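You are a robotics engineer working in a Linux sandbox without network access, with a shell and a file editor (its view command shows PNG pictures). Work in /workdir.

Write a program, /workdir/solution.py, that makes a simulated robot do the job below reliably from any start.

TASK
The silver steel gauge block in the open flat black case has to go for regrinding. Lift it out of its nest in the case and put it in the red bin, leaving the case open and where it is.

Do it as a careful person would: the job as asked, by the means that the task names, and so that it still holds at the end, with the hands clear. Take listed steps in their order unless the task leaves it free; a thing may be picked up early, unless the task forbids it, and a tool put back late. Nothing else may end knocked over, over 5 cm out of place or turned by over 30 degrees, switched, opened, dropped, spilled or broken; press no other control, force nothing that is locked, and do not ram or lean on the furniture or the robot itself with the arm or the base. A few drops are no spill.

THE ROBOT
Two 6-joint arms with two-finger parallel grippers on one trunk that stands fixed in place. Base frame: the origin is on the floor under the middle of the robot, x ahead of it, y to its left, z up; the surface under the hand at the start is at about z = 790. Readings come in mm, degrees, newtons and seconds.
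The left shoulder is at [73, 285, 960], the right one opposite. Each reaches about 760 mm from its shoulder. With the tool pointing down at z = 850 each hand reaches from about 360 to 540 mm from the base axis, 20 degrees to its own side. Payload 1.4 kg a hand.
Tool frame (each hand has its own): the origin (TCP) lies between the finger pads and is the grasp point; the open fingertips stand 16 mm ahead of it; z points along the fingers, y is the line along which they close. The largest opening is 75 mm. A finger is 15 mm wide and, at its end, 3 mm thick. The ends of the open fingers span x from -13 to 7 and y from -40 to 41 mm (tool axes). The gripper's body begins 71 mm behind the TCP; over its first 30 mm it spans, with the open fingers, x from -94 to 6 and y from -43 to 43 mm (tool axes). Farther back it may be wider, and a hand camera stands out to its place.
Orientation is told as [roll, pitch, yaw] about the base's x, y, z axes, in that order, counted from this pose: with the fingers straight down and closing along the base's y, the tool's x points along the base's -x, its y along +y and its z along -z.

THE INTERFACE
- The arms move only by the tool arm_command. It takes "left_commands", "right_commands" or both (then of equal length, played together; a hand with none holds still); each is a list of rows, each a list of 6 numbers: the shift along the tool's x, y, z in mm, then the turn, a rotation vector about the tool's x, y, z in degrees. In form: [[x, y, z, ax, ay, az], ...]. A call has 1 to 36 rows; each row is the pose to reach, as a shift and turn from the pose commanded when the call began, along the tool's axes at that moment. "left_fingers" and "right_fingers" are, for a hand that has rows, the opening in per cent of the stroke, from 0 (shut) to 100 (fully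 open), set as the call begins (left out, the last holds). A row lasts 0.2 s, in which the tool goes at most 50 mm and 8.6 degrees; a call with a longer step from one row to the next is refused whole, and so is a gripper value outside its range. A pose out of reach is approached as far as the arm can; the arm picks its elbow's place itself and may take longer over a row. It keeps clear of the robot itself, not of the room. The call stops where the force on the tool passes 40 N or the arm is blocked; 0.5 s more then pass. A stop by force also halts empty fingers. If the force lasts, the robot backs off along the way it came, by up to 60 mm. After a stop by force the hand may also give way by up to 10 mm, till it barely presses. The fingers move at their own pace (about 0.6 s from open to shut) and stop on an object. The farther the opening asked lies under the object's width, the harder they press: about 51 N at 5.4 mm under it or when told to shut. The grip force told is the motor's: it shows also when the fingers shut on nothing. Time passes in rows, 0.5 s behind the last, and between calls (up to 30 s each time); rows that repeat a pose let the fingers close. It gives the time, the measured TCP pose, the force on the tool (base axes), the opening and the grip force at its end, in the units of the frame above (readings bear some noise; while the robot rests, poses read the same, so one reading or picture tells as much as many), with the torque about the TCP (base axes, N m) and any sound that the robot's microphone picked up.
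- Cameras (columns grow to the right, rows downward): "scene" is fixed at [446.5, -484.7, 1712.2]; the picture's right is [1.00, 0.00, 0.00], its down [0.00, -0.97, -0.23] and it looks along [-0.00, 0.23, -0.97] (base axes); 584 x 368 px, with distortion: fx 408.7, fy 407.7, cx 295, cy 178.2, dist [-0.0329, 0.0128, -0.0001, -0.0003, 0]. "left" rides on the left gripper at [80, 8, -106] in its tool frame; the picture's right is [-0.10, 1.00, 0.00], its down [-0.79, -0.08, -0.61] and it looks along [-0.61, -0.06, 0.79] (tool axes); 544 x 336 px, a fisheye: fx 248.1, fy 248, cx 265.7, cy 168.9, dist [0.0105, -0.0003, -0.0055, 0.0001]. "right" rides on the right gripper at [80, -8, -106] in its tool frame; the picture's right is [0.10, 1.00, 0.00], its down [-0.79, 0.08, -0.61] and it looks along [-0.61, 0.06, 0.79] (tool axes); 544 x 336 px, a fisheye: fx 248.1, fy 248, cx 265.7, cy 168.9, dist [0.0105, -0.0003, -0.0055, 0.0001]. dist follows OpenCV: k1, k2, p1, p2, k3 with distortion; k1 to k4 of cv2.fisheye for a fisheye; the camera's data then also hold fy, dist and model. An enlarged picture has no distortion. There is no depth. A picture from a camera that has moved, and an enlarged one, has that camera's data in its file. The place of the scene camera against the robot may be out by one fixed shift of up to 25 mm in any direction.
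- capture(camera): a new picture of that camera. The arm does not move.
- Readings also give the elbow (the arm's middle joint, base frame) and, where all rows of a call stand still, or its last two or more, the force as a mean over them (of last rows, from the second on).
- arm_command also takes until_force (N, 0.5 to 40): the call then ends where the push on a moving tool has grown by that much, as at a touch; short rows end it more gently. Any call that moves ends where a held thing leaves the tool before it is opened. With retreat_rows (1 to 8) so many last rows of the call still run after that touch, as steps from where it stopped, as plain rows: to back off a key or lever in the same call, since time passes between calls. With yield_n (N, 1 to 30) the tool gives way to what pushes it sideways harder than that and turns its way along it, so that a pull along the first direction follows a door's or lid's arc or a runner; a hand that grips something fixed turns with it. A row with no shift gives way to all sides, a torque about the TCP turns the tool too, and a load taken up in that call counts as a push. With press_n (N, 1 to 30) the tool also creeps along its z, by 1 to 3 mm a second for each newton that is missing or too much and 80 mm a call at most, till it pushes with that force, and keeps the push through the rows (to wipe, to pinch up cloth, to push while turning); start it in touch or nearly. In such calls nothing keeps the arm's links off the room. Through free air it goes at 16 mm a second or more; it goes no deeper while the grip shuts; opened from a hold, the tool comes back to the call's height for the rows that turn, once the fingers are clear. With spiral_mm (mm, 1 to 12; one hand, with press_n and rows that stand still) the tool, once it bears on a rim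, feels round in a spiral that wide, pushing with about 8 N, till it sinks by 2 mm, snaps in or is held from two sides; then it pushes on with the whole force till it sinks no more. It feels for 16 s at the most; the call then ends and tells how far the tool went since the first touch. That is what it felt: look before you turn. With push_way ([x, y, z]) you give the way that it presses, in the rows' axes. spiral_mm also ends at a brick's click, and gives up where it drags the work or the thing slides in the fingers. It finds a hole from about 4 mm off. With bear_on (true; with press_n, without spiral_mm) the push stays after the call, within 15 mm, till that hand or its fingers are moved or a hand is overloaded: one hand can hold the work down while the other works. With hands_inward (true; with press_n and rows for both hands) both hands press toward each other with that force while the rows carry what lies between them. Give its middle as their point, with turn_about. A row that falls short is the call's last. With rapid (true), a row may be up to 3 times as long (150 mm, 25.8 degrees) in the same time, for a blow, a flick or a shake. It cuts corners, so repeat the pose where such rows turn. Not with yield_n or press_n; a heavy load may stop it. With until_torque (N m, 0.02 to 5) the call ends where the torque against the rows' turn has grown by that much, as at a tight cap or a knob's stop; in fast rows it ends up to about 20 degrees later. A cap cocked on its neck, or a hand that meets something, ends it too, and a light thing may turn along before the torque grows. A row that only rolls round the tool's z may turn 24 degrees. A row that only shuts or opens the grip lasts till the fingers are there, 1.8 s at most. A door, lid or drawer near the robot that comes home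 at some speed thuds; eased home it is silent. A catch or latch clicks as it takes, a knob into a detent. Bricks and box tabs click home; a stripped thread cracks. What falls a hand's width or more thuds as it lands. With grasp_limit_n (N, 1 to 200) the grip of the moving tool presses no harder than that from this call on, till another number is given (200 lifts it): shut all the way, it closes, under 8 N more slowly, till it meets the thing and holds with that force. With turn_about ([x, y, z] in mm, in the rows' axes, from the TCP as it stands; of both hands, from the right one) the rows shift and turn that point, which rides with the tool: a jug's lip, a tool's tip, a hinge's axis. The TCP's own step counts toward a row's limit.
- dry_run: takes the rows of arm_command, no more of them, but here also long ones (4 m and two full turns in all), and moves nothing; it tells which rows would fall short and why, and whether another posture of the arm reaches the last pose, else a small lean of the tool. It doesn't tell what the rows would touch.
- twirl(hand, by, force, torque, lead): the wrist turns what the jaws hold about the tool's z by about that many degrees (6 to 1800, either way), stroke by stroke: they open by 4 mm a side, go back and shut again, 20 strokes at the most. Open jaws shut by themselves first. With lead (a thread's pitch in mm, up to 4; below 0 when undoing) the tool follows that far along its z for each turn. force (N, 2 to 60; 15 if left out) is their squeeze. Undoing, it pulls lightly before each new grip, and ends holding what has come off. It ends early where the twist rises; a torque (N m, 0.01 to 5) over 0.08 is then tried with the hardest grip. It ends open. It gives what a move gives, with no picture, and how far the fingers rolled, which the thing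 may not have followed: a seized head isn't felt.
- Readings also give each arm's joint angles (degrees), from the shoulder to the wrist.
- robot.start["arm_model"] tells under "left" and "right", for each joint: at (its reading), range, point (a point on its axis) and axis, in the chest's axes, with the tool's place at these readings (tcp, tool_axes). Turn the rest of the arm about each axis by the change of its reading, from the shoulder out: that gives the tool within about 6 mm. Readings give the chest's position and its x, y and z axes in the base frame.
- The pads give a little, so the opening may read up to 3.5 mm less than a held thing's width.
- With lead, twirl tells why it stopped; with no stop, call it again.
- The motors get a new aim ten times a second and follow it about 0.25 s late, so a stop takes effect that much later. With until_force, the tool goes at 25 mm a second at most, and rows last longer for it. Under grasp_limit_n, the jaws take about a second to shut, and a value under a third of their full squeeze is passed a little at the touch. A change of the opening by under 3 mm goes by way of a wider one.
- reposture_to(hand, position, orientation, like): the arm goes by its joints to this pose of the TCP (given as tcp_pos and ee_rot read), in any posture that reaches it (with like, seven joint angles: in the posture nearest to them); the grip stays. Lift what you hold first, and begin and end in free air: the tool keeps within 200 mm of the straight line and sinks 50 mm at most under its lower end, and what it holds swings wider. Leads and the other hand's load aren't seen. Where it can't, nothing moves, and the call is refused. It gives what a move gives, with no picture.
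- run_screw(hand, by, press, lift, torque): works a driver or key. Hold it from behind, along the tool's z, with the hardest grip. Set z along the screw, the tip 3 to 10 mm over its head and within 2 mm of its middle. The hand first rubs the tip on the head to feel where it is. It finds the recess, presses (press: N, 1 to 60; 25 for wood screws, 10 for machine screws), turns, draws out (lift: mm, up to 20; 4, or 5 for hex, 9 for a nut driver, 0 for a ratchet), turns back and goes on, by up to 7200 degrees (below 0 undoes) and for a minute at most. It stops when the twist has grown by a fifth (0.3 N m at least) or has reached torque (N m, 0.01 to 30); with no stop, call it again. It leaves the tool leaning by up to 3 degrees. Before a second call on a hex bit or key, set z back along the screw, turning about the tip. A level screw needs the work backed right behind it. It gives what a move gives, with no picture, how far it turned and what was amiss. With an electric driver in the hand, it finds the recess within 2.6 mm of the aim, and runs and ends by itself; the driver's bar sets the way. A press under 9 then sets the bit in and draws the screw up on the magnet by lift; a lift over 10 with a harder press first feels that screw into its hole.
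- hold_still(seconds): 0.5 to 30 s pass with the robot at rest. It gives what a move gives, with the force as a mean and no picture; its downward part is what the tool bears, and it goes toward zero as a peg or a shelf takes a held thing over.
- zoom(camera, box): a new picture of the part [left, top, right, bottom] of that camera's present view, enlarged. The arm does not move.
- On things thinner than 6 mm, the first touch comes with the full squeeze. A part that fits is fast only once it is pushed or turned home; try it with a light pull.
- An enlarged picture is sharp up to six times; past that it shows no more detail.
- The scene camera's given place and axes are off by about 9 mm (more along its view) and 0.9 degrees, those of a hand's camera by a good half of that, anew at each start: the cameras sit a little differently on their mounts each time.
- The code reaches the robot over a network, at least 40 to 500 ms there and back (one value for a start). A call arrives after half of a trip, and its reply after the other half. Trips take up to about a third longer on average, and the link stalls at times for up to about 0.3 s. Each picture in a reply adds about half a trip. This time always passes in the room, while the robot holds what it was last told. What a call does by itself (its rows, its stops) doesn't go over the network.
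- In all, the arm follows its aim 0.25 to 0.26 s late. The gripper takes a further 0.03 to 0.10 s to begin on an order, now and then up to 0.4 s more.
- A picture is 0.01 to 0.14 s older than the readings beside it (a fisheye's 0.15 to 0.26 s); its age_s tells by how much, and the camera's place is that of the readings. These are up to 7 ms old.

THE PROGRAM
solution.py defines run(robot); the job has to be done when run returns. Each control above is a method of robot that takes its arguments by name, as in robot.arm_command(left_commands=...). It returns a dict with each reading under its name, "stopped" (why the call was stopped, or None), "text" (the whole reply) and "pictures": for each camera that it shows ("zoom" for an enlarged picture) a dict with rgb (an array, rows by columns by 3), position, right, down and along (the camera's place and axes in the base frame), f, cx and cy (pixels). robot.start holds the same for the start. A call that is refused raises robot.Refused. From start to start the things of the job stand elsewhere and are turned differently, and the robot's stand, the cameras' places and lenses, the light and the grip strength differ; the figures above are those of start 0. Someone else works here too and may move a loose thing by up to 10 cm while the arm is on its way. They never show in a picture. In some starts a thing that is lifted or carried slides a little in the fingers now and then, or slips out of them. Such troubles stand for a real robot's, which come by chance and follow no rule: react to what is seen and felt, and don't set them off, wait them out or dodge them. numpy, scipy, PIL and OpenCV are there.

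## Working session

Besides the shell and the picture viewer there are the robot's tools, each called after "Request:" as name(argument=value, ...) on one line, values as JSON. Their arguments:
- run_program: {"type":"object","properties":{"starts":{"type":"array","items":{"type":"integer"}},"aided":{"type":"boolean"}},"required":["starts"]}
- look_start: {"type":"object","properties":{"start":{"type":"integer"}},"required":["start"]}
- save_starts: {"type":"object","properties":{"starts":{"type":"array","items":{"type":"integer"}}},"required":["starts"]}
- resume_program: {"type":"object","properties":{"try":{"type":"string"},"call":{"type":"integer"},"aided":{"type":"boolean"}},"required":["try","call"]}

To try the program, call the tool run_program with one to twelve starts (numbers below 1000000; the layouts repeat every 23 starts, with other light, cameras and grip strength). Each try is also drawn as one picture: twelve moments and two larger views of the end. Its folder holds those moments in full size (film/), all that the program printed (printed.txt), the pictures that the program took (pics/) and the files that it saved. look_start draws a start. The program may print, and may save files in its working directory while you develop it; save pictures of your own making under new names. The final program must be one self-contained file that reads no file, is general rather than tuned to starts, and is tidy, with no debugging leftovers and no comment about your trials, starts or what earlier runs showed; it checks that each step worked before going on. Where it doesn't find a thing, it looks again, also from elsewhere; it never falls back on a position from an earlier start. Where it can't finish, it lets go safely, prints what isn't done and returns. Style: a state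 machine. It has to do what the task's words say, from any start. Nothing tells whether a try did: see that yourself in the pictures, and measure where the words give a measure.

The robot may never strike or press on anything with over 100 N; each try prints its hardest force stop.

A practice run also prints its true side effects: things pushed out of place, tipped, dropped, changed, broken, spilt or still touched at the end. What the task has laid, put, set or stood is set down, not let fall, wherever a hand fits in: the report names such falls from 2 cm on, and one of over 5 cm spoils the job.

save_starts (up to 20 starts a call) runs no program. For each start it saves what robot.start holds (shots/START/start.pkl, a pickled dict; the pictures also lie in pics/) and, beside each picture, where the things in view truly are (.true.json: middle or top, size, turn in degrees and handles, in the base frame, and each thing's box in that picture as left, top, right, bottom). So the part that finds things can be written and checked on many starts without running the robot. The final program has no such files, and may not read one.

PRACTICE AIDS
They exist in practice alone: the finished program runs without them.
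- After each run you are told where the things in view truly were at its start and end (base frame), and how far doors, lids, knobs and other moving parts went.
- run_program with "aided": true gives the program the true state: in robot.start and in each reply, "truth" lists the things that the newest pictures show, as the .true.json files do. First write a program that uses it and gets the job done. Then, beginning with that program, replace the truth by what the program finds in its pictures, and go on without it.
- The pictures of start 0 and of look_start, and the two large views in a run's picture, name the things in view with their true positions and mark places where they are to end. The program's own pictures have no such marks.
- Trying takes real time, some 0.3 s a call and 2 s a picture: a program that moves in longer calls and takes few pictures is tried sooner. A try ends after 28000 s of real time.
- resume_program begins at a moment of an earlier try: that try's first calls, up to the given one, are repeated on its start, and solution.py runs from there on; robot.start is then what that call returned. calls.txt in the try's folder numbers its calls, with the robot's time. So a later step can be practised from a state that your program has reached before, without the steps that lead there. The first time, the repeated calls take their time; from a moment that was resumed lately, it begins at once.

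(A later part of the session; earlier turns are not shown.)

```bash
cd /workdir; cat > dev/probe_lib.py <<'E'
import numpy as np, pickle, cv2
from scipy.spatial.transform import Rotation as Rot
R0=np.diag([-1.,1.,-1.])
def rpy2R(r): return Rot.from_euler('xyz',r,degrees=True).as_matrix()@R0
def R2rpy(R): return Rot.from_matrix(R@R0.T).as_euler('xyz',degrees=True)
def proj(p,P):
    P=np.atleast_2d(P)-p['position']; x,y,z=P@p['right'],P@p['down'],P@p['along']
    m=p.get('model'); fy=p.get('fy',p['f'])
    if m=='fisheye':
        r=np.hypot(x,y); t=np.arctan2(r,z); k=p['dist']; td=t*(1+k[0]*t**2+k[1]*t**4+k[2]*t**6+k[3]*t**8)
        a,b=x*td/np.maximum(r,1e-9),y*td/np.maximum(r,1e-9)
    else:
        a,b=x/z,y/z
        if m=='radial':
            k=p['dist']; r2=a*a+b*b; s=1+k[0]*r2+k[1]*r2*r2; a,b=a*s,b*s
    return np.c_[p['cx']+p['f']*a,p['cy']+fy*b]
class H:
    def __init__(s,robot):
        s.r=robot; s.last=robot.start; s.log=[]
        s.cmd={h:(np.array(s.last[h+'_tcp_pos'],float),rpy2R(s.last[h+'_ee_rot'])) for h in('left','right')}
    def keep(s,tag,rep):
        s.log.append((tag,rep)); return rep
    def go(s,h,p,R,step=30,astep=6,hold=0,tag='',**kw):
        p=np.array(p,float); p0,Ra=s.cmd[h]
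        d=Ra.T@(p-p0); rv=Rot.from_matrix(Ra.T@R).as_rotvec(degrees=True)
        n=int(max(1,np.ceil(np.linalg.norm(d)/step),np.ceil(np.linalg.norm(rv)/astep)))
        rows=[list(map(float,np.r_[d,rv]*(i+1)/n)) for i in range(n)]; rows+=[rows[-1]]*hold
        rep=s.r.arm_command(**{h+'_commands':rows},**kw); s.cmd[h]=(p,R); s.last=rep
        print(tag,'cmd',p.round(1),R2rpy(R).round(1),'got',rep[h+'_tcp_pos'],rep[h+'_ee_rot'],'F',rep[h+'_force'],'gap',rep[h+'_finger_gap'],'stop',rep['stopped'],list(rep['pictures']))
        return s.keep(tag,rep)
    def zoom(s,cam,P,half,tag=''):
        pic=s.r.capture(camera=cam); s.keep(tag+'_full',pic); pic=pic['pictures'][cam]
        u,v=proj(pic,P)[0]; h,w=pic['rgb'].shape[:2]
        box=[int(max(0,u-half)),int(max(0,v-half*0.62)),int(min(w,u+half)),int(min(h,v+half*0.62))]
        return s.keep(tag,s.r.zoom(camera=cam,box=box))
    def save(s): pickle.dump([('start',s.r.start)]+s.log,open('log.pkl','wb'))
def truth(rep,name):
    for t in rep['truth']:
        if t['name']==name and 'centre' in t: return t
E
cat dev/probe_lib.py > solution.py; cat >> solution.py <<'E'
def run(robot):
    h=H(robot); print(type(robot.start['truth']), str(robot.start['truth'])[:300])
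    b=np.array([550,-118,798.])
    r=h.zoom('scene',b+[20,30,0],48,'z0'); print(r['text']); print({k:v for k,v in r['pictures']['zoom'].items() if k!='rgb'})
    h.go('left',[300,300,980],rpy2R([0,0,0]))
    r=h.go('right',[380,-300,1020],rpy2R([0,-10,0])); print(r['text']); print(r.keys())
    h.go('right',[450,-118,960],rpy2R([0,-20,0]))
    h.zoom('right',b,70,'z1')
    h.go('right',[520,-118,870],rpy2R([0,-25,0]))
    h.zoom('right',b,60,'z2')
    h.go('right',[535,-118,840],rpy2R([0,-30,0]))
    h.zoom('right',b,60,'z3')
    h.zoom('scene',b+[-50,0,80],80,'z4')
    h.save()
E
```

```text
(no output)
```

Request:
run_program(starts=[0], aided=true)

```text
start 0: the program ran to its end; ended at 11 s after 15 calls; force stops 0; side effects: none; picture: runs/003_start0/film.png
truly, at the start (base frame, mm): gauge block middle [550.0, -118.0, 798.0], turned -90.0 degrees; rework bin top [483.0, -463.0, 794.0], turned 24.0 degrees; rework bin middle [483.0, -463.0, 852.0], turned 24.0 degrees; gauge case middle [550.0, -80.0, 796.0], turned -90.0 degrees; gauge case lid middle [612.0, -80.0, 846.0], turned to 110.0 degrees (shut 0.0, open 110.0); bit case middle [647.0, -79.0, 813.0], turned -86.0 degrees; bit case lid middle [651.0, -79.0, 805.0], turned to -0.0 degrees (shut 0.0, open 110.0); fuse pack middle [687.0, -72.0, 799.0], turned -88.0 degrees
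truly, at the end (base frame, mm): gauge block middle [550.0, -118.0, 798.0], turned -90.0 degrees; rework bin top [483.0, -463.0, 794.0], turned 24.0 degrees; gauge case middle [550.0, -80.0, 796.0], turned -90.0 degrees; gauge case lid middle [612.0, -80.0, 846.0], turned to 110.0 degrees (shut 0.0, open 110.0); bit case middle [647.0, -79.0, 813.0], turned -86.0 degrees; bit case lid middle [651.0, -79.0, 805.0], turned to -0.0 degrees (shut 0.0, open 110.0); fuse pack middle [687.0, -72.0, 799.0], turned -88.0 degrees; rework bin middle [483.0, -463.0, 852.0], turned 24.0 degrees
truly, parts that move: gauge case lid turns from 0 (shut) to 110 (open) degrees: 110 at the start, 110 to 110 on the way, 110 at the end; bit case lid turns from 0 (shut) to 110 (open) degrees: -0 at the start, -0 to -0 on the way, -0 at the end
<class 'list'> [{'name': 'gauge block', 'centre': [550.0, -118.0, 798.0], 'size': [20.0, 30.0, 9.0], 'yaw': -90.0, 'tilt': 0, 'foot_top_z': [794.0, 803.0]}, {'name': 'rework bin', 'top': [483.0, -463.0, 794.0], 'size': [136.0, 221.0], 'yaw': 24.0}, {'name': 'rework bin', 'centre': [483.0, -463.0, 852.0], 'size': [
6.06 times; it has an f, cx and cy of its own
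{'position': array([ 446.5, -484.7, 1712.2]), 'right': array([1.    , 0.0024, 0.    ]), 'down': array([ 0.0023, -0.9724, -0.2333]), 'along': array([-6.000e-04,  2.333e-01, -9.724e-01]), 'f': 2477.4, 'cx': -18.5, 'cy': 622.9, 'age_s': 0.073}
 cmd [300. 300. 980.] [0. 0. 0.] got [300.4, 301.3, 977.5] [0.5, 0.4, 0.1] F [-4.4, -0.7, -3.5] gap 75.0 stop None []
 cmd [ 380. -300. 1020.] [  0. -10.   0.] got [381.0, -301.6, 1017.8] [-0.1, -9.5, 0.2] F [4.1, -0.8, 1.5] gap 75.0 stop None []
time: 4.4
left_tcp_pos: [300.8, 301.1, 977.7]
left_ee_rot: [0.4, 0.3, 0.1]
left_force: [-1.5, -0.4, -1.5]
left_ft_torque: [0.06, 0.0, 0.03]
left_finger_gap: 75.0
left_gripper_force: 0.0
left_joint angles: [0.0, 3.0, 0.0, 102.1, 75.2, 90.4, 0.1]
left_elbow: [94.0, 300.0, 1223.8]
right_tcp_pos: [381.0, -301.6, 1017.8]
right_ee_rot: [-0.1, -9.5, 0.2]
right_force: [4.1, -0.8, 1.5]
right_ft_torque: [0.04, 0.07, -0.03]
right_finger_gap: 75.0
right_gripper_force: 0.1
right_joint angles: [-0.2, 12.4, 0.0, 81.3, 76.9, 90.1, -0.4]
right_elbow: [136.8, -300.0, 1217.9]
right joints allow a turn about the tool's z of: [120.0, -120.0]
chest position: [-0.0, -0.0, 960.0]
chest axes: [[1.0, 0.0, 0.0], [0.0, 1.0, 0.0], [0.0, 0.0, 1.0]]
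dict_keys(['stopped', 'text', 'time', 'left_tcp_pos', 'left_ee_rot', 'left_force', 'left_ft_torque', 'left_finger_gap', 'left_gripper_force', 'left_joint angles', 'left_elbow', 'right_tcp_pos', 'right_ee_rot', 'right_force', 'right_ft_torque', 'right_finger_gap', 'right_gripper_force', 'right_joint angles', 'right_elbow', "right joints allow a turn about the tool's z of", 'chest position', 'chest axes', 'truth', 'pictures'])
 cmd [ 450. -118.  960.] [  0. -20.   0.] got [447.5, -118.1, 962.7] [0.1, -19.6, 0.4] F [-7.0, -4.4, -2.4] gap 75.0 stop None []
 cmd [ 520. -118.  870.] [  0. -25.   0.] got [514.7, -116.1, 871.0] [0.1, -24.6, 0.2] F [-3.1, -0.1, 0.3] gap 75.0 stop None []
 cmd [ 535. -118.  840.] [  0. -30.   0.] got [534.9, -113.8, 846.9] [0.9, -30.6, -0.4] F [2.4, 1.9, 1.2] gap 75.0 stop None []
```

```bash
cd /workdir; ls -R runs/003_start0 | head -70; cat runs/003_start0/calls.txt | cut -c1-200
```

```text
runs/003_start0:
calls.txt
film
film.png
log.pkl
pics
printed.txt
solution.py

runs/003_start0/film:
00_0s.png
01_0s.png
02_0s.png
03_0s.png
04_0s.png
05_6s.png
06_6s.png
07_11s.png
08_11s.png
09_11s.png
10_11s.png
11_11s.png

runs/003_start0/pics:
000_left.json
000_left.png
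000_right.json
000_right.png
000_scene.json
000_scene.png
001_scene.json
001_scene.png
002_zoom.json
002_zoom.png
007_right.json
007_right.png
008_zoom.json
008_zoom.png
010_right.json
010_right.png
011_zoom.json
011_zoom.png
013_right.json
013_right.png
014_zoom.json
014_zoom.png
015_scene.json
015_scene.png
016_zoom.json
016_zoom.png
1 0.1 s capture
2 0.4 s zoom
3 3.1 s arm_command
4 4.4 s arm_command
5 6.5 s arm_command
6 6.6 s capture
7 6.8 s zoom
8 8.4 s arm_command
9 8.6 s capture
10 8.8 s zoom
11 9.9 s arm_command
12 10.1 s capture
13 10.4 s zoom
14 10.6 s capture
15 10.8 s zoom
```

View /workdir/runs/003_start0/film.png

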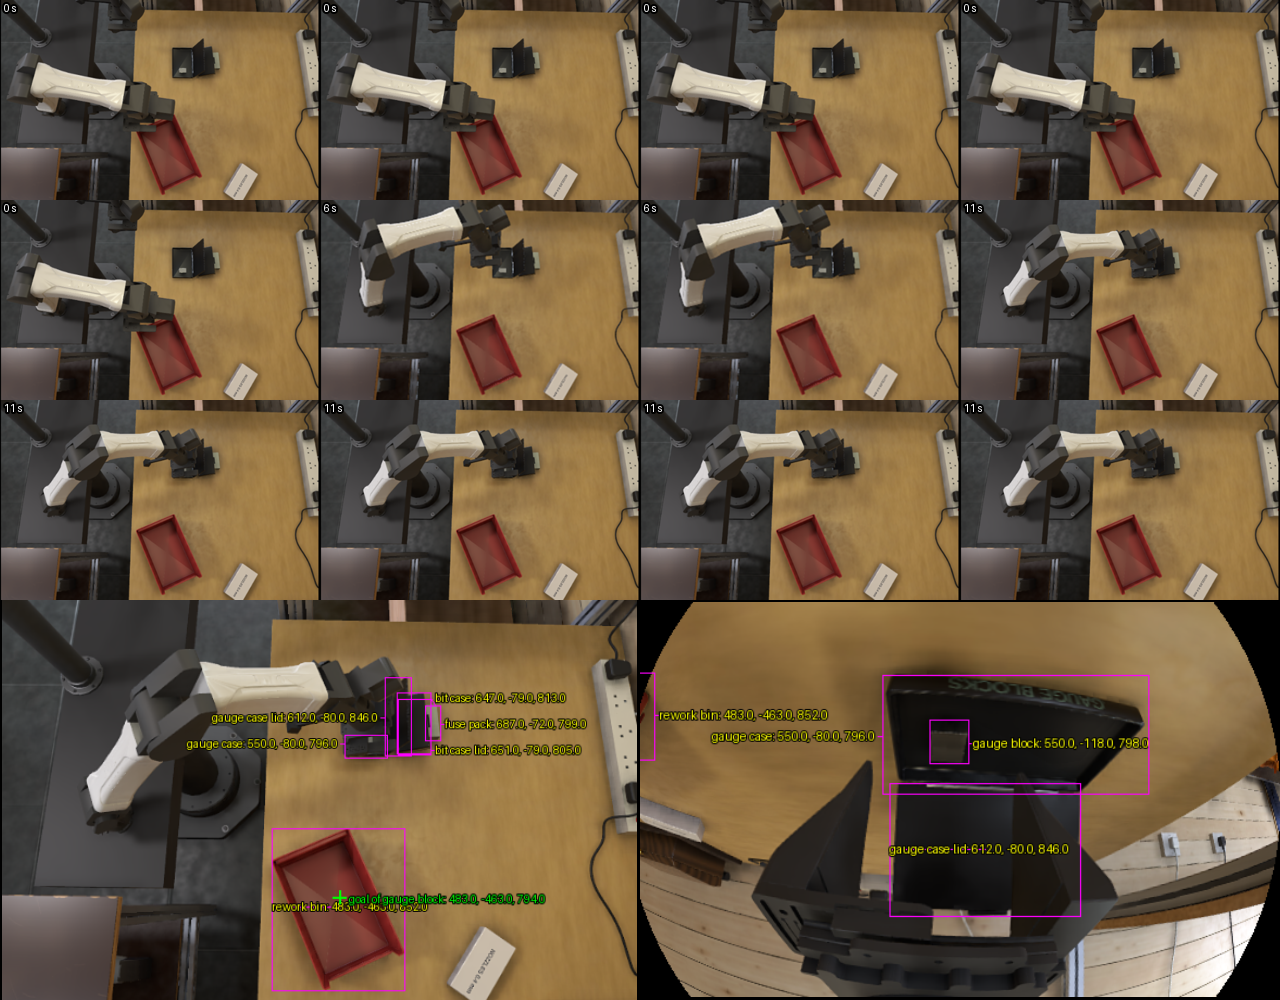

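```bash
cd /workdir; python3 - <<'E'
import cv2,numpy as np
d='runs/003_start0/pics/'
ims=[cv2.resize(cv2.imread(d+n+'.png'),(584,368)) for n in ['002_zoom','008_zoom','011_zoom','014_zoom','016_zoom','010_right']]
print([cv2.imread(d+n+'.png').shape for n in ['002_zoom','008_zoom','011_zoom','014_zoom','016_zoom','010_right']])
m=np.vstack([np.hstack(ims[:3]),np.hstack(ims[3:])])
m=(255*(m/255.)**0.7).astype(np.uint8)
cv2.imwrite('dev/a.png',m)
E
cat runs/003_start0/pics/014_zoom.json runs/003_start0/pics/013_right.json
```

```text
[(372, 584, 3), (544, 544, 3), (544, 544, 3), (544, 544, 3), (372, 584, 3), (336, 544, 3)]
{"position": [412.7, -122.2, 898.3], "right": [-0.0845, 0.9957, -0.0373], "down": [0.3645, 0.0657, 0.9289], "along": [0.9274, 0.0649, -0.3685], "f": 1042.0, "cx": 298.7, "cy": 558.2, "age_s": 0.192}{"position": [412.7, -122.3, 898.3], "right": [-0.0846, 0.9957, -0.0373], "down": [0.3645, 0.0658, 0.9289], "along": [0.9274, 0.065, -0.3685], "f": 248.1, "cx": 265.7, "cy": 168.9, "fy": 248.0, "dist": [0.0105, -0.0003, -0.0055, 0.0001], "model": "fisheye", "age_s": 0.219}
```

View /workdir/dev/a.png

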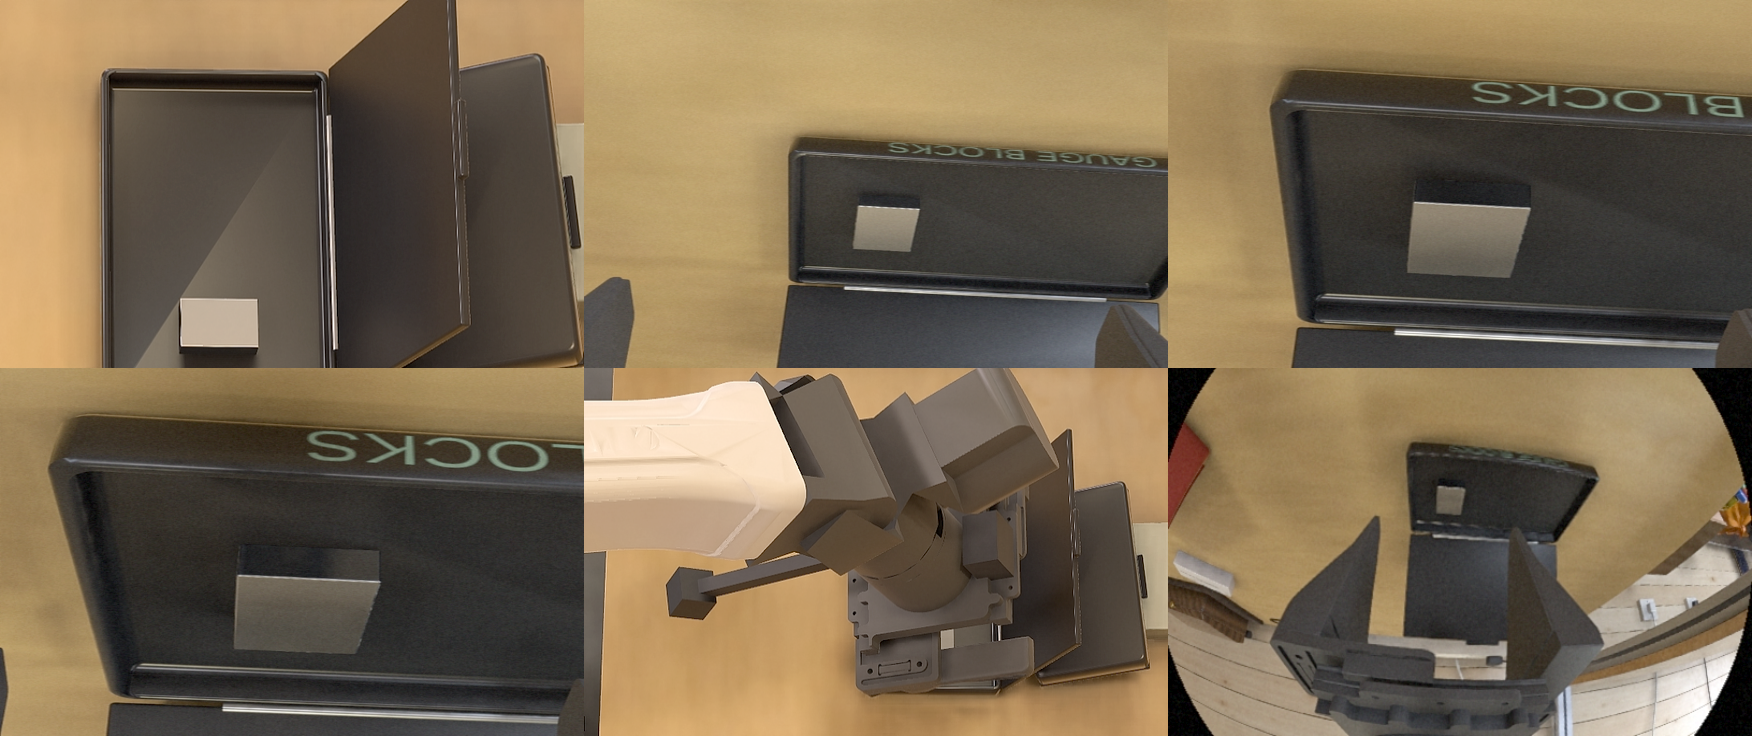

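```bash
cd /workdir; cat dev/probe_lib.py > solution.py; cat >> solution.py <<'E'
def zoom2(h,cam,P,half,tag):
    pic=h.r.start['pictures'][cam]; u,v=proj(pic,P)[0]
    return h.keep(tag,h.r.zoom(camera=cam,box=[int(u-half),int(v-half*.63),int(u+half),int(v+half*.63)]))
def run(robot):
    h=H(robot)
    h.go('left',[300,300,1000],rpy2R([0,0,0]))
    h.go('right',[400,-300,1020],rpy2R([0,-20,0]))
    B=rpy2R([0,-90,0]); p=np.array([720,-280,1050.])
    h.go('right',p,B)
    for roll,fg in [(0,27),(0,100),(0,50),(90,50),(90,27),(-90,27),(45,27)]:
        r=h.go('right',p,B@Rot.from_euler('z',roll,degrees=True).as_matrix(),hold=4,right_fingers=fg)
        zoom2(h,'scene',p-[110,0,0],135,f'g{roll}_{fg}')
        h.keep(f'c{roll}_{fg}',robot.capture(camera='right'))
    h.save()
E
```

```text
(no output)
```

Request:
run_program(starts=[20])

```text
start 20: the program ran to its end; ended at 36 s after 24 calls; force stops 0; side effects: none; picture: runs/004_start20/film.png
truly, at the start (base frame, mm): gauge block middle [550.0, -118.0, 798.0], turned -90.0 degrees; rework bin top [677.0, -298.0, 794.0], turned -66.0 degrees; gauge case middle [550.0, -80.0, 796.0], turned -90.0 degrees; rework bin middle [677.0, -298.0, 852.0], turned -66.0 degrees; gauge case lid middle [612.0, -80.0, 846.0], turned to 110.0 degrees (shut 0.0, open 110.0); bit case middle [647.0, -79.0, 813.0], turned -86.0 degrees; bit case lid middle [651.0, -79.0, 805.0], turned to -0.0 degrees (shut 0.0, open 110.0); fuse pack middle [687.0, -72.0, 799.0], turned -88.0 degrees
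truly, at the end (base frame, mm): gauge block middle [550.0, -118.0, 798.0], turned -90.0 degrees; rework bin middle [677.0, -298.0, 852.0], turned -66.0 degrees; gauge case lid middle [612.0, -80.0, 846.0], turned to 110.0 degrees (shut 0.0, open 110.0); bit case middle [647.0, -79.0, 813.0], turned -86.0 degrees; bit case lid middle [651.0, -79.0, 805.0], turned to -0.0 degrees (shut 0.0, open 110.0); fuse pack middle [687.0, -72.0, 799.0], turned -88.0 degrees; gauge case middle [550.0, -80.0, 796.0], turned -90.0 degrees; nozzle box middle [765.0, -575.0, 804.0], turned -125.0 degrees; charger cord middle [1052.0, -422.0, 800.0]; charger plug middle [1108.0, -237.0, 830.0], turned -90.0 degrees; power strip switch middle [1108.0, -292.0, 827.0], slid to -0.0 (shut 0.0, open 2.0)
truly, parts that move: gauge case lid turns from 0 (shut) to 110 (open) degrees: 110 at the start, 110 to 110 on the way, 110 at the end; bit case lid turns from 0 (shut) to 110 (open) degrees: -0 at the start, -0 to -0 on the way, -0 at the end; power strip switch slides from 0 (shut) to 2 (open) mm: -0 at the start, -0 to -0 on the way, -0 at the end
 cmd [ 300.  300. 1000.] [0. 0. 0.] got [297.9, 299.6, 998.7] [0.7, 0.3, 0.1] F [-4.4, -0.5, -3.2] gap 75.0 stop None []
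 cmd [ 400. -300. 1020.] [  0. -20.   0.] got [396.6, -300.6, 1015.1] [0.0, -18.5, 0.3] F [1.9, -1.1, -0.7] gap 75.0 stop None []
solution.py:48: UserWarning: Gimbal lock detected. Setting third angle to zero since it is not possible to uniquely determine all angles.
  h.go('right',p,B)
 cmd [ 720. -280. 1050.] [  0. -90.   0.] got [716.4, -281.4, 1050.9] [11.6, -89.6, -11.5] F [-9.8, -1.2, -0.3] gap 75.0 stop None []
solution.py:50: UserWarning: Gimbal lock detected. Setting third angle to zero since it is not possible to uniquely determine all angles.
  r=h.go('right',p,B@Rot.from_euler('z',roll,degrees=True).as_matrix(),hold=4,right_fingers=fg)
 cmd [ 720. -280. 1050.] [  0. -90.   0.] got [716.7, -281.7, 1051.6] [43.5, -89.8, -43.4] F [-4.1, 0.2, 0.4] gap 19.8 stop None []
 cmd [ 720. -280. 1050.] [  0. -90.   0.] got [717.3, -281.5, 1052.5] [94.9, -89.9, -94.8] F [-3.5, 0.3, 0.6] gap 75.0 stop None []
 cmd [ 720. -280. 1050.] [  0. -90.   0.] got [717.3, -281.5, 1052.5] [99.6, -89.9, -99.5] F [-4.3, -0.2, -0.7] gap 38.0 stop None []
 cmd [ 720. -280. 1050.] [ 90.   0. -90.] got [719.5, -278.6, 1059.0] [90.6, -0.4, -90.2] F [0.0, 0.7, 2.5] gap 38.0 stop None []
 cmd [ 720. -280. 1050.] [ 90.   0. -90.] got [719.3, -278.5, 1058.5] [90.6, -0.2, -90.2] F [0.5, 0.0, 2.2] gap 20.0 stop None []
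 cmd [ 720. -280. 1050.] [-90.   0.  90.] got [718.6, -281.2, 1060.5] [-90.8, -0.2, 90.2] F [0.4, 0.0, 1.1] gap 20.0 stop None []
 cmd [ 720. -280. 1050.] [ 90. -45. -90.] got [720.7, -278.7, 1050.3] [90.0, -45.1, -89.9] F [2.3, 0.8, 1.6] gap 20.0 stop None []
```

```bash
cd /workdir; cat > dev/grid.py <<'E'
import sys,pickle,cv2,numpy as np,warnings
warnings.simplefilter('ignore')
sys.path.insert(0,'dev')
from probe_lib import *
L=dict(pickle.load(open('runs/004_start20/log.pkl','rb')))
print(L.keys(), L['g0_27'].keys())
outs=[]
for tag,ax,off in [('0_27',1,-40),('0_100',1,-40),('90_27',0,0),('-90_27',0,0)]:
    pic=L['g'+tag]['pictures']['zoom']; c=L['c'+tag]['pictures']['right']
    # tool pose from the hand camera
    Rc=np.c_[c['right'],c['down'],c['along']]
    Rt=np.c_[[0.10,1,0],[-0.79,0.08,-0.61],[-0.61,0.06,0.79]]; u,_,v=np.linalg.svd(Rt); Rt=u@v
    R=Rc@Rt.T; p=c['position']-R@[80,-8,-106]
    s=2.4
    zz=np.arange(-260,40,1/s); aa=np.arange(-130,130,1/s)
    Z,A=np.meshgrid(zz,aa); P=np.zeros(Z.shape+(3,)); P[...,2]=Z; P[...,ax]=A; P[...,1-ax]=off
    uv=proj(pic,P.reshape(-1,3)@R.T+p).reshape(Z.shape+(2,)).astype(np.float32)
    im=cv2.remap(pic['rgb'][...,::-1],uv[...,0],uv[...,1],cv2.INTER_CUBIC); im=(255*(im/255.)**0.65).astype(np.uint8)
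    for z in range(-260,40,20):
        x=int((z+260)*s); cv2.line(im,(x,0),(x,im.shape[0]),(255,255,0) if z==0 else (200,120,0),1); cv2.putText(im,str(z),(x+2,12),0,0.4,(255,255,255),1)
    for a in range(-120,130,20):
        y=int((a+130)*s); cv2.line(im,(0,y),(im.shape[1],y),(255,255,0) if a==0 else (200,120,0),1); cv2.putText(im,str(a),(2,y-2),0,0.4,(255,255,255),1)
    outs.append(im)
cv2.imwrite('dev/a.png',np.vstack([np.hstack(outs[:2]),np.hstack(outs[2:])]))
E
python3 dev/grid.py
```

```text
dict_keys(['start', '', 'g0_27', 'c0_27', 'g0_100', 'c0_100', 'g0_50', 'c0_50', 'g90_50', 'c90_50', 'g90_27', 'c90_27', 'g-90_27', 'c-90_27', 'g45_27', 'c45_27']) dict_keys(['stopped', 'text', '2.15 times; it has an f, cx and cy of its own', 'pictures'])
```

View /workdir/dev/a.png

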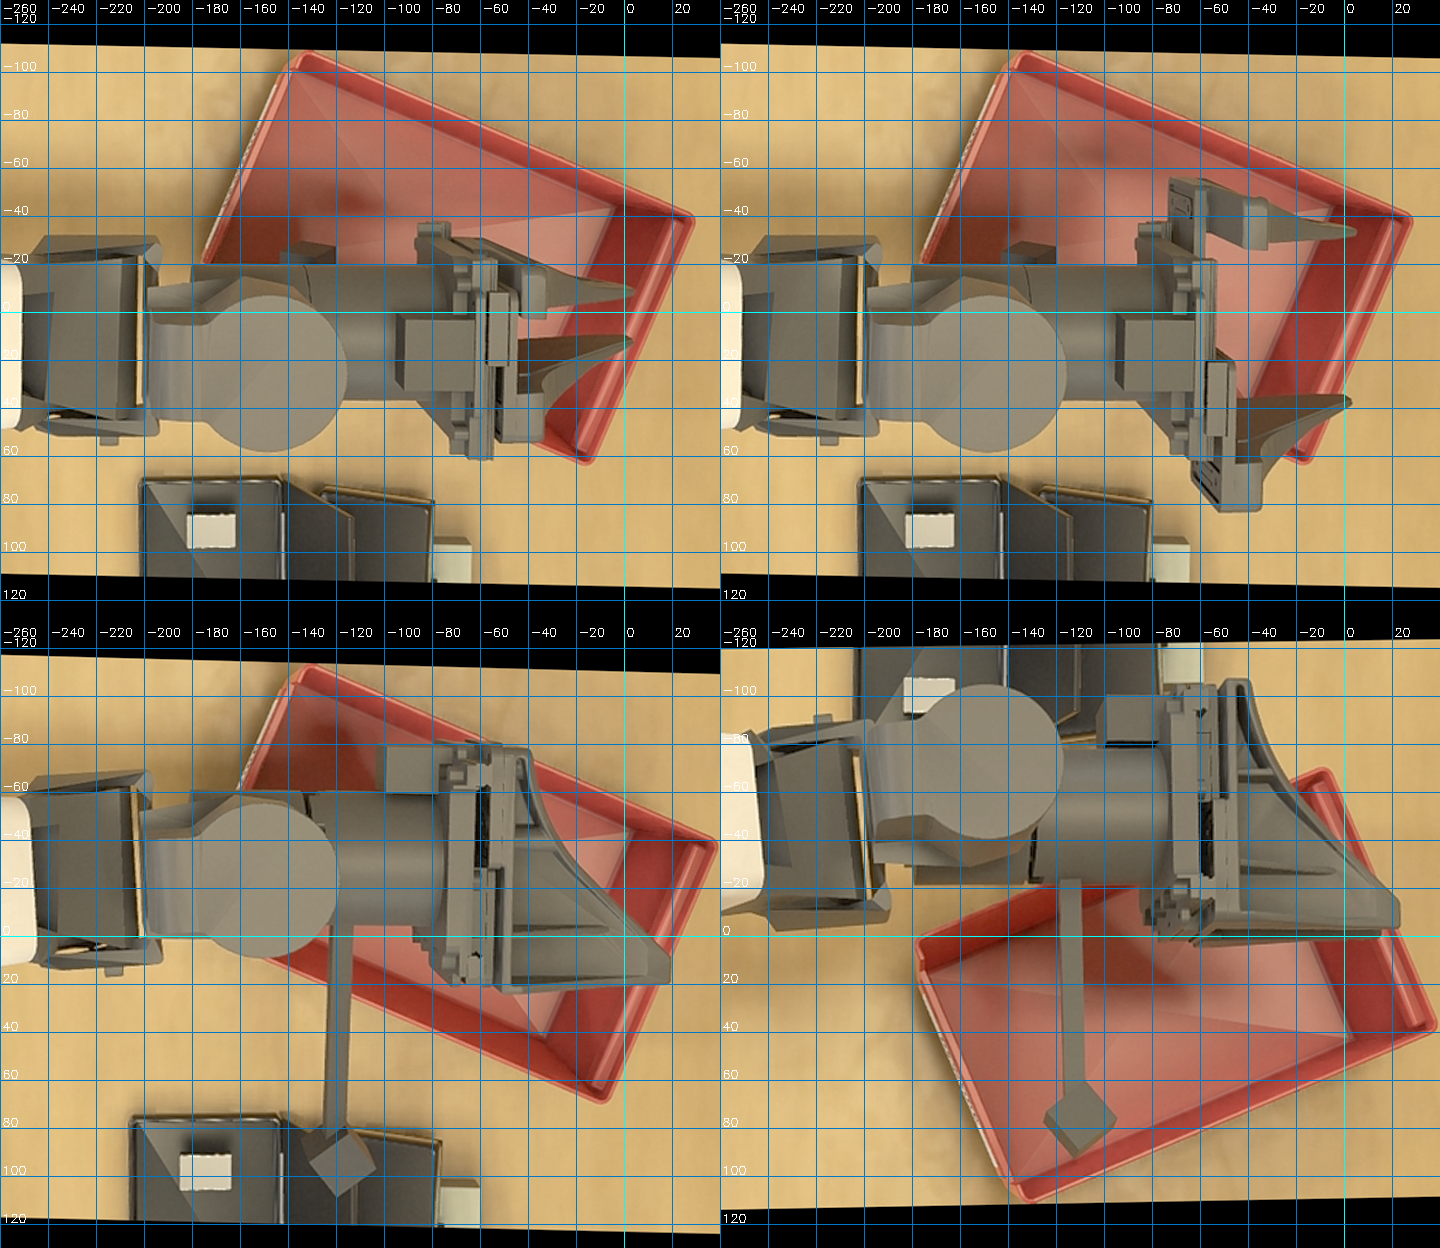

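```bash
cd /workdir; cat dev/probe_lib.py > solution.py; cat >> solution.py <<'E'
def zoom2(h,cam,P,half,tag):
    pic=h.r.start['pictures'][cam]; u,v=proj(pic,P)[0]; H_,W_=pic['rgb'].shape[:2]
    return h.keep(tag,h.r.zoom(camera=cam,box=[int(max(0,u-half)),int(max(0,v-half*.63)),int(min(W_,u+half)),int(min(H_,v+half*.63))]))
def run(robot):
    h=H(robot)
    b=np.array(truth(robot.start,'gauge block')['centre']); B=np.array(truth(robot.start,'rework bin')['centre'])
    h.go('left',[300,300,1000],rpy2R([0,0,0]))
    h.go('right',[350,-300,1020],rpy2R([0,-5,0]))
    h.go('right',[b[0]-70,b[1],990],rpy2R([0,-15,0]),hold=2)
    h.keep('case_hi',robot.capture(camera='right'))
    h.keep('tips',robot.zoom(camera='right',box=[180,100,370,190]))
    zoom2(h,'scene',B,125,'binz')
    az=np.degrees(np.arctan2(B[1]+300,B[0]-60))
    h.go('right',[B[0]-40,B[1],1010],rpy2R([0,-20,az]),hold=2)
    h.keep('bin_hi',robot.capture(camera='right'))
    h.go('right',[B[0]-120,B[1],980],rpy2R([0,-20,az]),hold=2)
    h.keep('bin_back',robot.capture(camera='right'))
    h.go('right',[b[0]-70,b[1],990],rpy2R([0,-25,0]))
    for dz in (80,45,25):
        h.go('right',[b[0]-dz*0.4,b[1]+6,808+dz],rpy2R([0,-35,0]),hold=2,right_fingers=48)
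        h.zoom('right',b,60,f'low{dz}')
    h.save()
E
```

```text
(no output)
```

Request:
run_program(starts=[21,5,13,18], aided=true)

```text
start 21: the program ran to its end; ended at 27 s after 20 calls; force stops 0; side effects: none; picture: runs/005_start21/film.png
truly, at the start (base frame, mm): gauge block middle [550.0, -168.0, 798.0], turned -90.0 degrees; rework bin top [578.0, -387.0, 794.0], turned -121.0 degrees; gauge case middle [550.0, -130.0, 796.0], turned -90.0 degrees; gauge case lid middle [612.0, -130.0, 846.0], turned to 110.0 degrees (shut 0.0, open 110.0); rework bin middle [578.0, -387.0, 852.0], turned -121.0 degrees; bit case middle [647.0, -129.0, 813.0], turned -86.0 degrees
truly, at the end (base frame, mm): gauge block middle [550.0, -168.0, 798.0], turned -90.0 degrees; rework bin top [578.0, -387.0, 794.0], turned -121.0 degrees; gauge case middle [550.0, -130.0, 796.0], turned -90.0 degrees; gauge case lid middle [612.0, -130.0, 846.0], turned to 110.0 degrees (shut 0.0, open 110.0); bit case middle [647.0, -129.0, 813.0], turned -86.0 degrees; bit case lid middle [651.0, -129.0, 805.0], turned to -0.0 degrees (shut 0.0, open 110.0); fuse pack middle [687.0, -122.0, 799.0], turned -88.0 degrees; rework bin middle [578.0, -387.0, 852.0], turned -121.0 degrees
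truly, parts that move: gauge case lid turns from 0 (shut) to 110 (open) degrees: 110 at the start, 110 to 110 on the way, 110 at the end; bit case lid turns from 0 (shut) to 110 (open) degrees: -0 at the start, -0 to -0 on the way, -0 at the end
 cmd [ 300.  300. 1000.] [0. 0. 0.] got [299.9, 300.0, 998.3] [0.3, 0.4, 0.0] F [-0.5, -0.9, -2.2] gap 74.9 stop None []
 cmd [ 350. -300. 1020.] [ 0. -5.  0.] got [348.6, -298.1, 1021.7] [0.3, -5.3, -0.2] F [-5.3, -1.4, -4.3] gap 74.9 stop None []
 cmd [ 480. -168.  990.] [  0. -15.   0.] got [481.7, -167.1, 992.2] [0.4, -15.1, -0.1] F [-3.9, -2.2, -0.8] gap 74.9 stop None []
 cmd [ 538. -387. 1010.] [  0.  -20.   -9.5] got [539.2, -388.0, 1014.3] [-0.2, -20.7, -9.8] F [2.2, -0.6, 2.3] gap 74.9 stop None []
 cmd [ 458. -387.  980.] [  0.  -20.   -9.5] got [455.2, -388.3, 968.5] [0.0, -17.7, -9.8] F [-1.6, 1.5, -3.6] gap 74.9 stop None []
 cmd [ 480. -168.  990.] [  0. -25.   0.] got [478.8, -168.5, 990.5] [0.3, -25.1, -0.1] F [2.5, 1.7, 1.1] gap 74.9 stop None []
 cmd [ 518. -162.  888.] [  0. -35.   0.] got [520.0, -161.1, 893.4] [0.9, -35.3, -0.9] F [0.3, -0.9, 2.3] gap 35.8 stop None []
 cmd [ 532. -162.  853.] [  0. -35.   0.] got [532.6, -160.8, 860.3] [0.5, -35.3, -0.5] F [-1.2, -0.2, 2.3] gap 35.8 stop None []
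 cmd [ 540. -162.  833.] [  0. -35.   0.] got [538.1, -161.6, 836.3] [0.1, -34.9, -0.4] F [-1.6, 0.1, 0.4] gap 35.8 stop None []

start 5: the program ran to its end; ended at 23 s after 20 calls; force stops 0; side effects: none; picture: runs/005_start5/film.png
truly, at the start (base frame, mm): gauge block middle [600.0, -118.0, 798.0], turned -90.0 degrees; rework bin top [666.0, -315.0, 794.0], turned 15.0 degrees; rework bin middle [666.0, -315.0, 852.0], turned 15.0 degrees; gauge case middle [600.0, -80.0, 796.0], turned -90.0 degrees; gauge case lid middle [662.0, -80.0, 846.0], turned to 110.0 degrees (shut 0.0, open 110.0); bit case middle [697.0, -79.0, 813.0], turned -86.0 degrees; bit case lid middle [701.0, -79.0, 805.0], turned to -0.0 degrees (shut 0.0, open 110.0)
truly, at the end (base frame, mm): gauge block middle [600.0, -118.0, 798.0], turned -90.0 degrees; rework bin top [666.0, -315.0, 794.0], turned 15.0 degrees; gauge case middle [600.0, -80.0, 796.0], turned -90.0 degrees; gauge case lid middle [662.0, -80.0, 846.0], turned to 110.0 degrees (shut 0.0, open 110.0); bit case middle [697.0, -79.0, 813.0], turned -86.0 degrees; bit case lid middle [701.0, -79.0, 805.0], turned to -0.0 degrees (shut 0.0, open 110.0); fuse pack middle [737.0, -72.0, 799.0], turned -88.0 degrees; rework bin middle [666.0, -315.0, 852.0], turned 15.0 degrees
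truly, parts that move: gauge case lid turns from 0 (shut) to 110 (open) degrees: 110 at the start, 110 to 110 on the way, 110 at the end; bit case lid turns from 0 (shut) to 110 (open) degrees: -0 at the start, -0 to -0 on the way, -0 at the end
 cmd [ 300.  300. 1000.] [0. 0. 0.] got [299.0, 301.6, 998.2] [0.3, 0.3, 0.1] F [-0.4, -0.7, -1.1] gap 75.0 stop None []
 cmd [ 350. -300. 1020.] [ 0. -5.  0.] got [350.1, -297.6, 1014.7] [0.2, -3.9, -0.1] F [-4.1, 0.9, -4.6] gap 75.0 stop None []
 cmd [ 530. -118.  990.] [  0. -15.   0.] got [495.8, -152.7, 997.4] [0.5, -13.7, 0.0] F [-10.8, -4.6, -4.4] gap 75.0 stop None []
 cmd [ 626. -315. 1010.] [  0.  -20.   -1.4] got [513.3, -193.3, 999.4] [0.0, -15.0, -0.5] F [-11.0, -2.0, -4.2] gap 75.0 stop None []
 cmd [ 546. -315.  980.] [  0.  -20.   -1.4] got [432.3, -195.9, 970.9] [0.2, -14.1, -0.2] F [5.1, 0.0, 1.3] gap 75.0 stop None []
 cmd [ 530. -118.  990.] [  0. -25.   0.] got [411.5, 0.4, 989.7] [1.1, -19.8, 0.9] F [-7.5, -8.5, -4.8] gap 75.0 stop None []
 cmd [ 568. -112.  888.] [  0. -35.   0.] got [442.6, 9.2, 884.0] [0.8, -29.8, 0.3] F [2.7, 2.2, 1.7] gap 36.0 stop None []
 cmd [ 582. -112.  853.] [  0. -35.   0.] got [451.6, 11.6, 852.5] [0.9, -30.4, 0.4] F [-0.5, 0.8, 1.2] gap 36.0 stop None []
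 cmd [ 590. -112.  833.] [  0. -35.   0.] got [458.1, 11.1, 831.5] [0.7, -30.4, 0.5] F [-0.4, 0.3, 1.4] gap 36.0 stop None []

start 13: the program ran to its end; ended at 20 s after 20 calls; force stops 0; side effects: none; picture: runs/005_start13/film.png
truly, at the start (base frame, mm): gauge block middle [550.0, -118.0, 798.0], turned -90.0 degrees; rework bin top [462.0, -440.0, 794.0], turned 133.0 degrees; rework bin middle [462.0, -440.0, 852.0], turned 133.0 degrees; gauge case middle [550.0, -80.0, 796.0], turned -90.0 degrees; gauge case lid middle [612.0, -80.0, 846.0], turned to 110.0 degrees (shut 0.0, open 110.0)
truly, at the end (base frame, mm): gauge block middle [550.0, -118.0, 798.0], turned -90.0 degrees; rework bin top [462.0, -440.0, 794.0], turned 133.0 degrees; gauge case middle [550.0, -80.0, 796.0], turned -90.0 degrees; gauge case lid middle [612.0, -80.0, 846.0], turned to 110.0 degrees (shut 0.0, open 110.0); bit case middle [647.0, -79.0, 813.0], turned -86.0 degrees; bit case lid middle [651.0, -79.0, 805.0], turned to -0.0 degrees (shut 0.0, open 110.0); fuse pack middle [687.0, -72.0, 799.0], turned -88.0 degrees; rework bin middle [462.0, -440.0, 852.0], turned 133.0 degrees
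truly, parts that move: gauge case lid turns from 0 (shut) to 110 (open) degrees: 110 at the start, 110 to 110 on the way, 110 at the end; bit case lid turns from 0 (shut) to 110 (open) degrees: -0 at the start, -0 to -0 on the way, -0 at the end
 cmd [ 300.  300. 1000.] [0. 0. 0.] got [299.4, 300.4, 996.7] [0.2, 0.7, 0.0] F [-1.6, 1.2, -4.0] gap 74.9 stop None []
 cmd [ 350. -300. 1020.] [ 0. -5.  0.] got [349.4, -297.4, 1019.1] [0.1, -5.1, 0.0] F [-6.5, 1.1, -3.3] gap 74.9 stop None []
 cmd [ 480. -118.  990.] [  0. -15.   0.] got [480.0, -118.2, 993.7] [0.7, -15.5, 0.1] F [-6.4, -3.3, -4.3] gap 74.9 stop None []
 cmd [ 422. -440. 1010.] [  0.  -20.  -19.2] got [420.9, -438.7, 1008.5] [-0.4, -19.5, -19.3] F [-2.2, 1.5, -2.9] gap 74.9 stop None []
 cmd [ 342. -440.  980.] [  0.  -20.  -19.2] got [342.3, -439.1, 979.9] [-0.3, -19.4, -19.2] F [4.1, -0.7, 1.1] gap 74.9 stop None []
 cmd [ 480. -118.  990.] [  0. -25.   0.] got [479.7, -118.3, 992.6] [0.3, -25.3, 0.0] F [-8.0, -5.4, -4.2] gap 74.9 stop None []
 cmd [ 518. -112.  888.] [  0. -35.   0.] got [520.2, -111.3, 891.7] [0.7, -35.3, -0.5] F [0.4, 0.2, 0.6] gap 36.0 stop None []
 cmd [ 532. -112.  853.] [  0. -35.   0.] got [532.5, -111.2, 858.0] [0.3, -35.5, -0.3] F [-1.5, 0.1, 0.3] gap 36.0 stop None []
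 cmd [ 540. -112.  833.] [  0. -35.   0.] got [537.3, -113.2, 833.0] [-0.2, -34.8, -0.1] F [-5.5, -1.9, 0.0] gap 36.0 stop None []

start 18: the program ran to its end; ended at 24 s after 20 calls; force stops 0; side effects: none; picture: runs/005_start18/film.png
truly, at the start (base frame, mm): gauge block middle [650.0, -118.0, 798.0], turned -90.0 degrees; rework bin top [556.0, -403.0, 794.0], turned -61.0 degrees; rework bin middle [556.0, -403.0, 852.0], turned -61.0 degrees; gauge case middle [650.0, -80.0, 796.0], turned -90.0 degrees
truly, at the end (base frame, mm): gauge block middle [650.0, -118.0, 798.0], turned -90.0 degrees; rework bin top [556.0, -403.0, 794.0], turned -61.0 degrees; gauge case middle [650.0, -80.0, 796.0], turned -90.0 degrees; gauge case lid middle [712.0, -80.0, 846.0], turned to 110.0 degrees (shut 0.0, open 110.0); rework bin middle [556.0, -403.0, 852.0], turned -61.0 degrees; bit case middle [747.0, -79.0, 813.0], turned -86.0 degrees; bit case lid middle [751.0, -79.0, 805.0], turned to -0.0 degrees (shut 0.0, open 110.0); fuse pack middle [787.0, -72.0, 799.0], turned -88.0 degrees
truly, parts that move: gauge case lid turns from 0 (shut) to 110 (open) degrees: 110 at the start, 110 to 110 on the way, 110 at the end; bit case lid turns from 0 (shut) to 110 (open) degrees: -0 at the start, -0 to -0 on the way, -0 at the end
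 cmd [ 300.  300. 1000.] [0. 0. 0.] got [298.6, 304.1, 998.9] [0.1, 0.5, 0.0] F [3.8, 1.5, 0.9] gap 75.0 stop None []
 cmd [ 350. -300. 1020.] [ 0. -5.  0.] got [348.6, -299.3, 1020.5] [0.0, -5.1, 0.1] F [-6.5, 0.6, -3.9] gap 75.0 stop None []
 cmd [ 580. -118.  990.] [  0. -15.   0.] got [492.8, -186.7, 1001.0] [0.2, -12.0, 0.3] F [-5.7, -1.9, -2.3] gap 75.0 stop None []
 cmd [ 516. -403. 1010.] [ -0.  -20.  -11.7] got [430.2, -469.3, 1024.1] [-1.2, -16.8, -11.6] F [-5.2, 1.5, -2.7] gap 75.0 stop None []
 cmd [ 436. -403.  980.] [ -0.  -20.  -11.7] got [349.9, -469.9, 997.9] [-1.1, -16.1, -11.7] F [2.9, -3.3, 1.4] gap 75.0 stop None []
 cmd [ 580. -118.  990.] [  0. -25.   0.] got [494.9, -184.6, 1002.5] [0.4, -22.0, 0.1] F [-7.5, -3.0, -3.8] gap 75.0 stop None []
 cmd [ 618. -112.  888.] [  0. -35.   0.] got [529.4, -179.9, 900.1] [1.1, -32.0, -0.9] F [2.7, -0.4, 1.4] gap 36.0 stop None []
 cmd [ 632. -112.  853.] [  0. -35.   0.] got [539.0, -178.5, 865.9] [0.7, -32.0, -0.3] F [-0.7, -0.8, 2.1] gap 36.0 stop None []
 cmd [ 640. -112.  833.] [  0. -35.   0.] got [543.9, -178.7, 841.1] [0.3, -31.3, 0.0] F [-5.0, 0.0, 0.9] gap 36.0 stop None []
```

```bash
cd /workdir; python3 - <<'E'
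import cv2,numpy as np,pickle
def get(s,tag):
    L=dict(pickle.load(open(f'runs/005_start{s}/log.pkl','rb'))); p=list(L[tag]['pictures'].values())[0]
    return cv2.resize(p['rgb'][...,::-1],(584,368))
m=np.vstack([np.hstack([get(s,t) for t in ts]) for s,ts in [(21,['binz','bin_hi','bin_back']),(13,['binz','bin_hi','bin_back']),(21,['case_hi','tips','low25_full'])]])
m=(255*(m/255.)**0.8).astype(np.uint8)
cv2.imwrite('dev/a.png',m)
E
```

```text
(no output)
```

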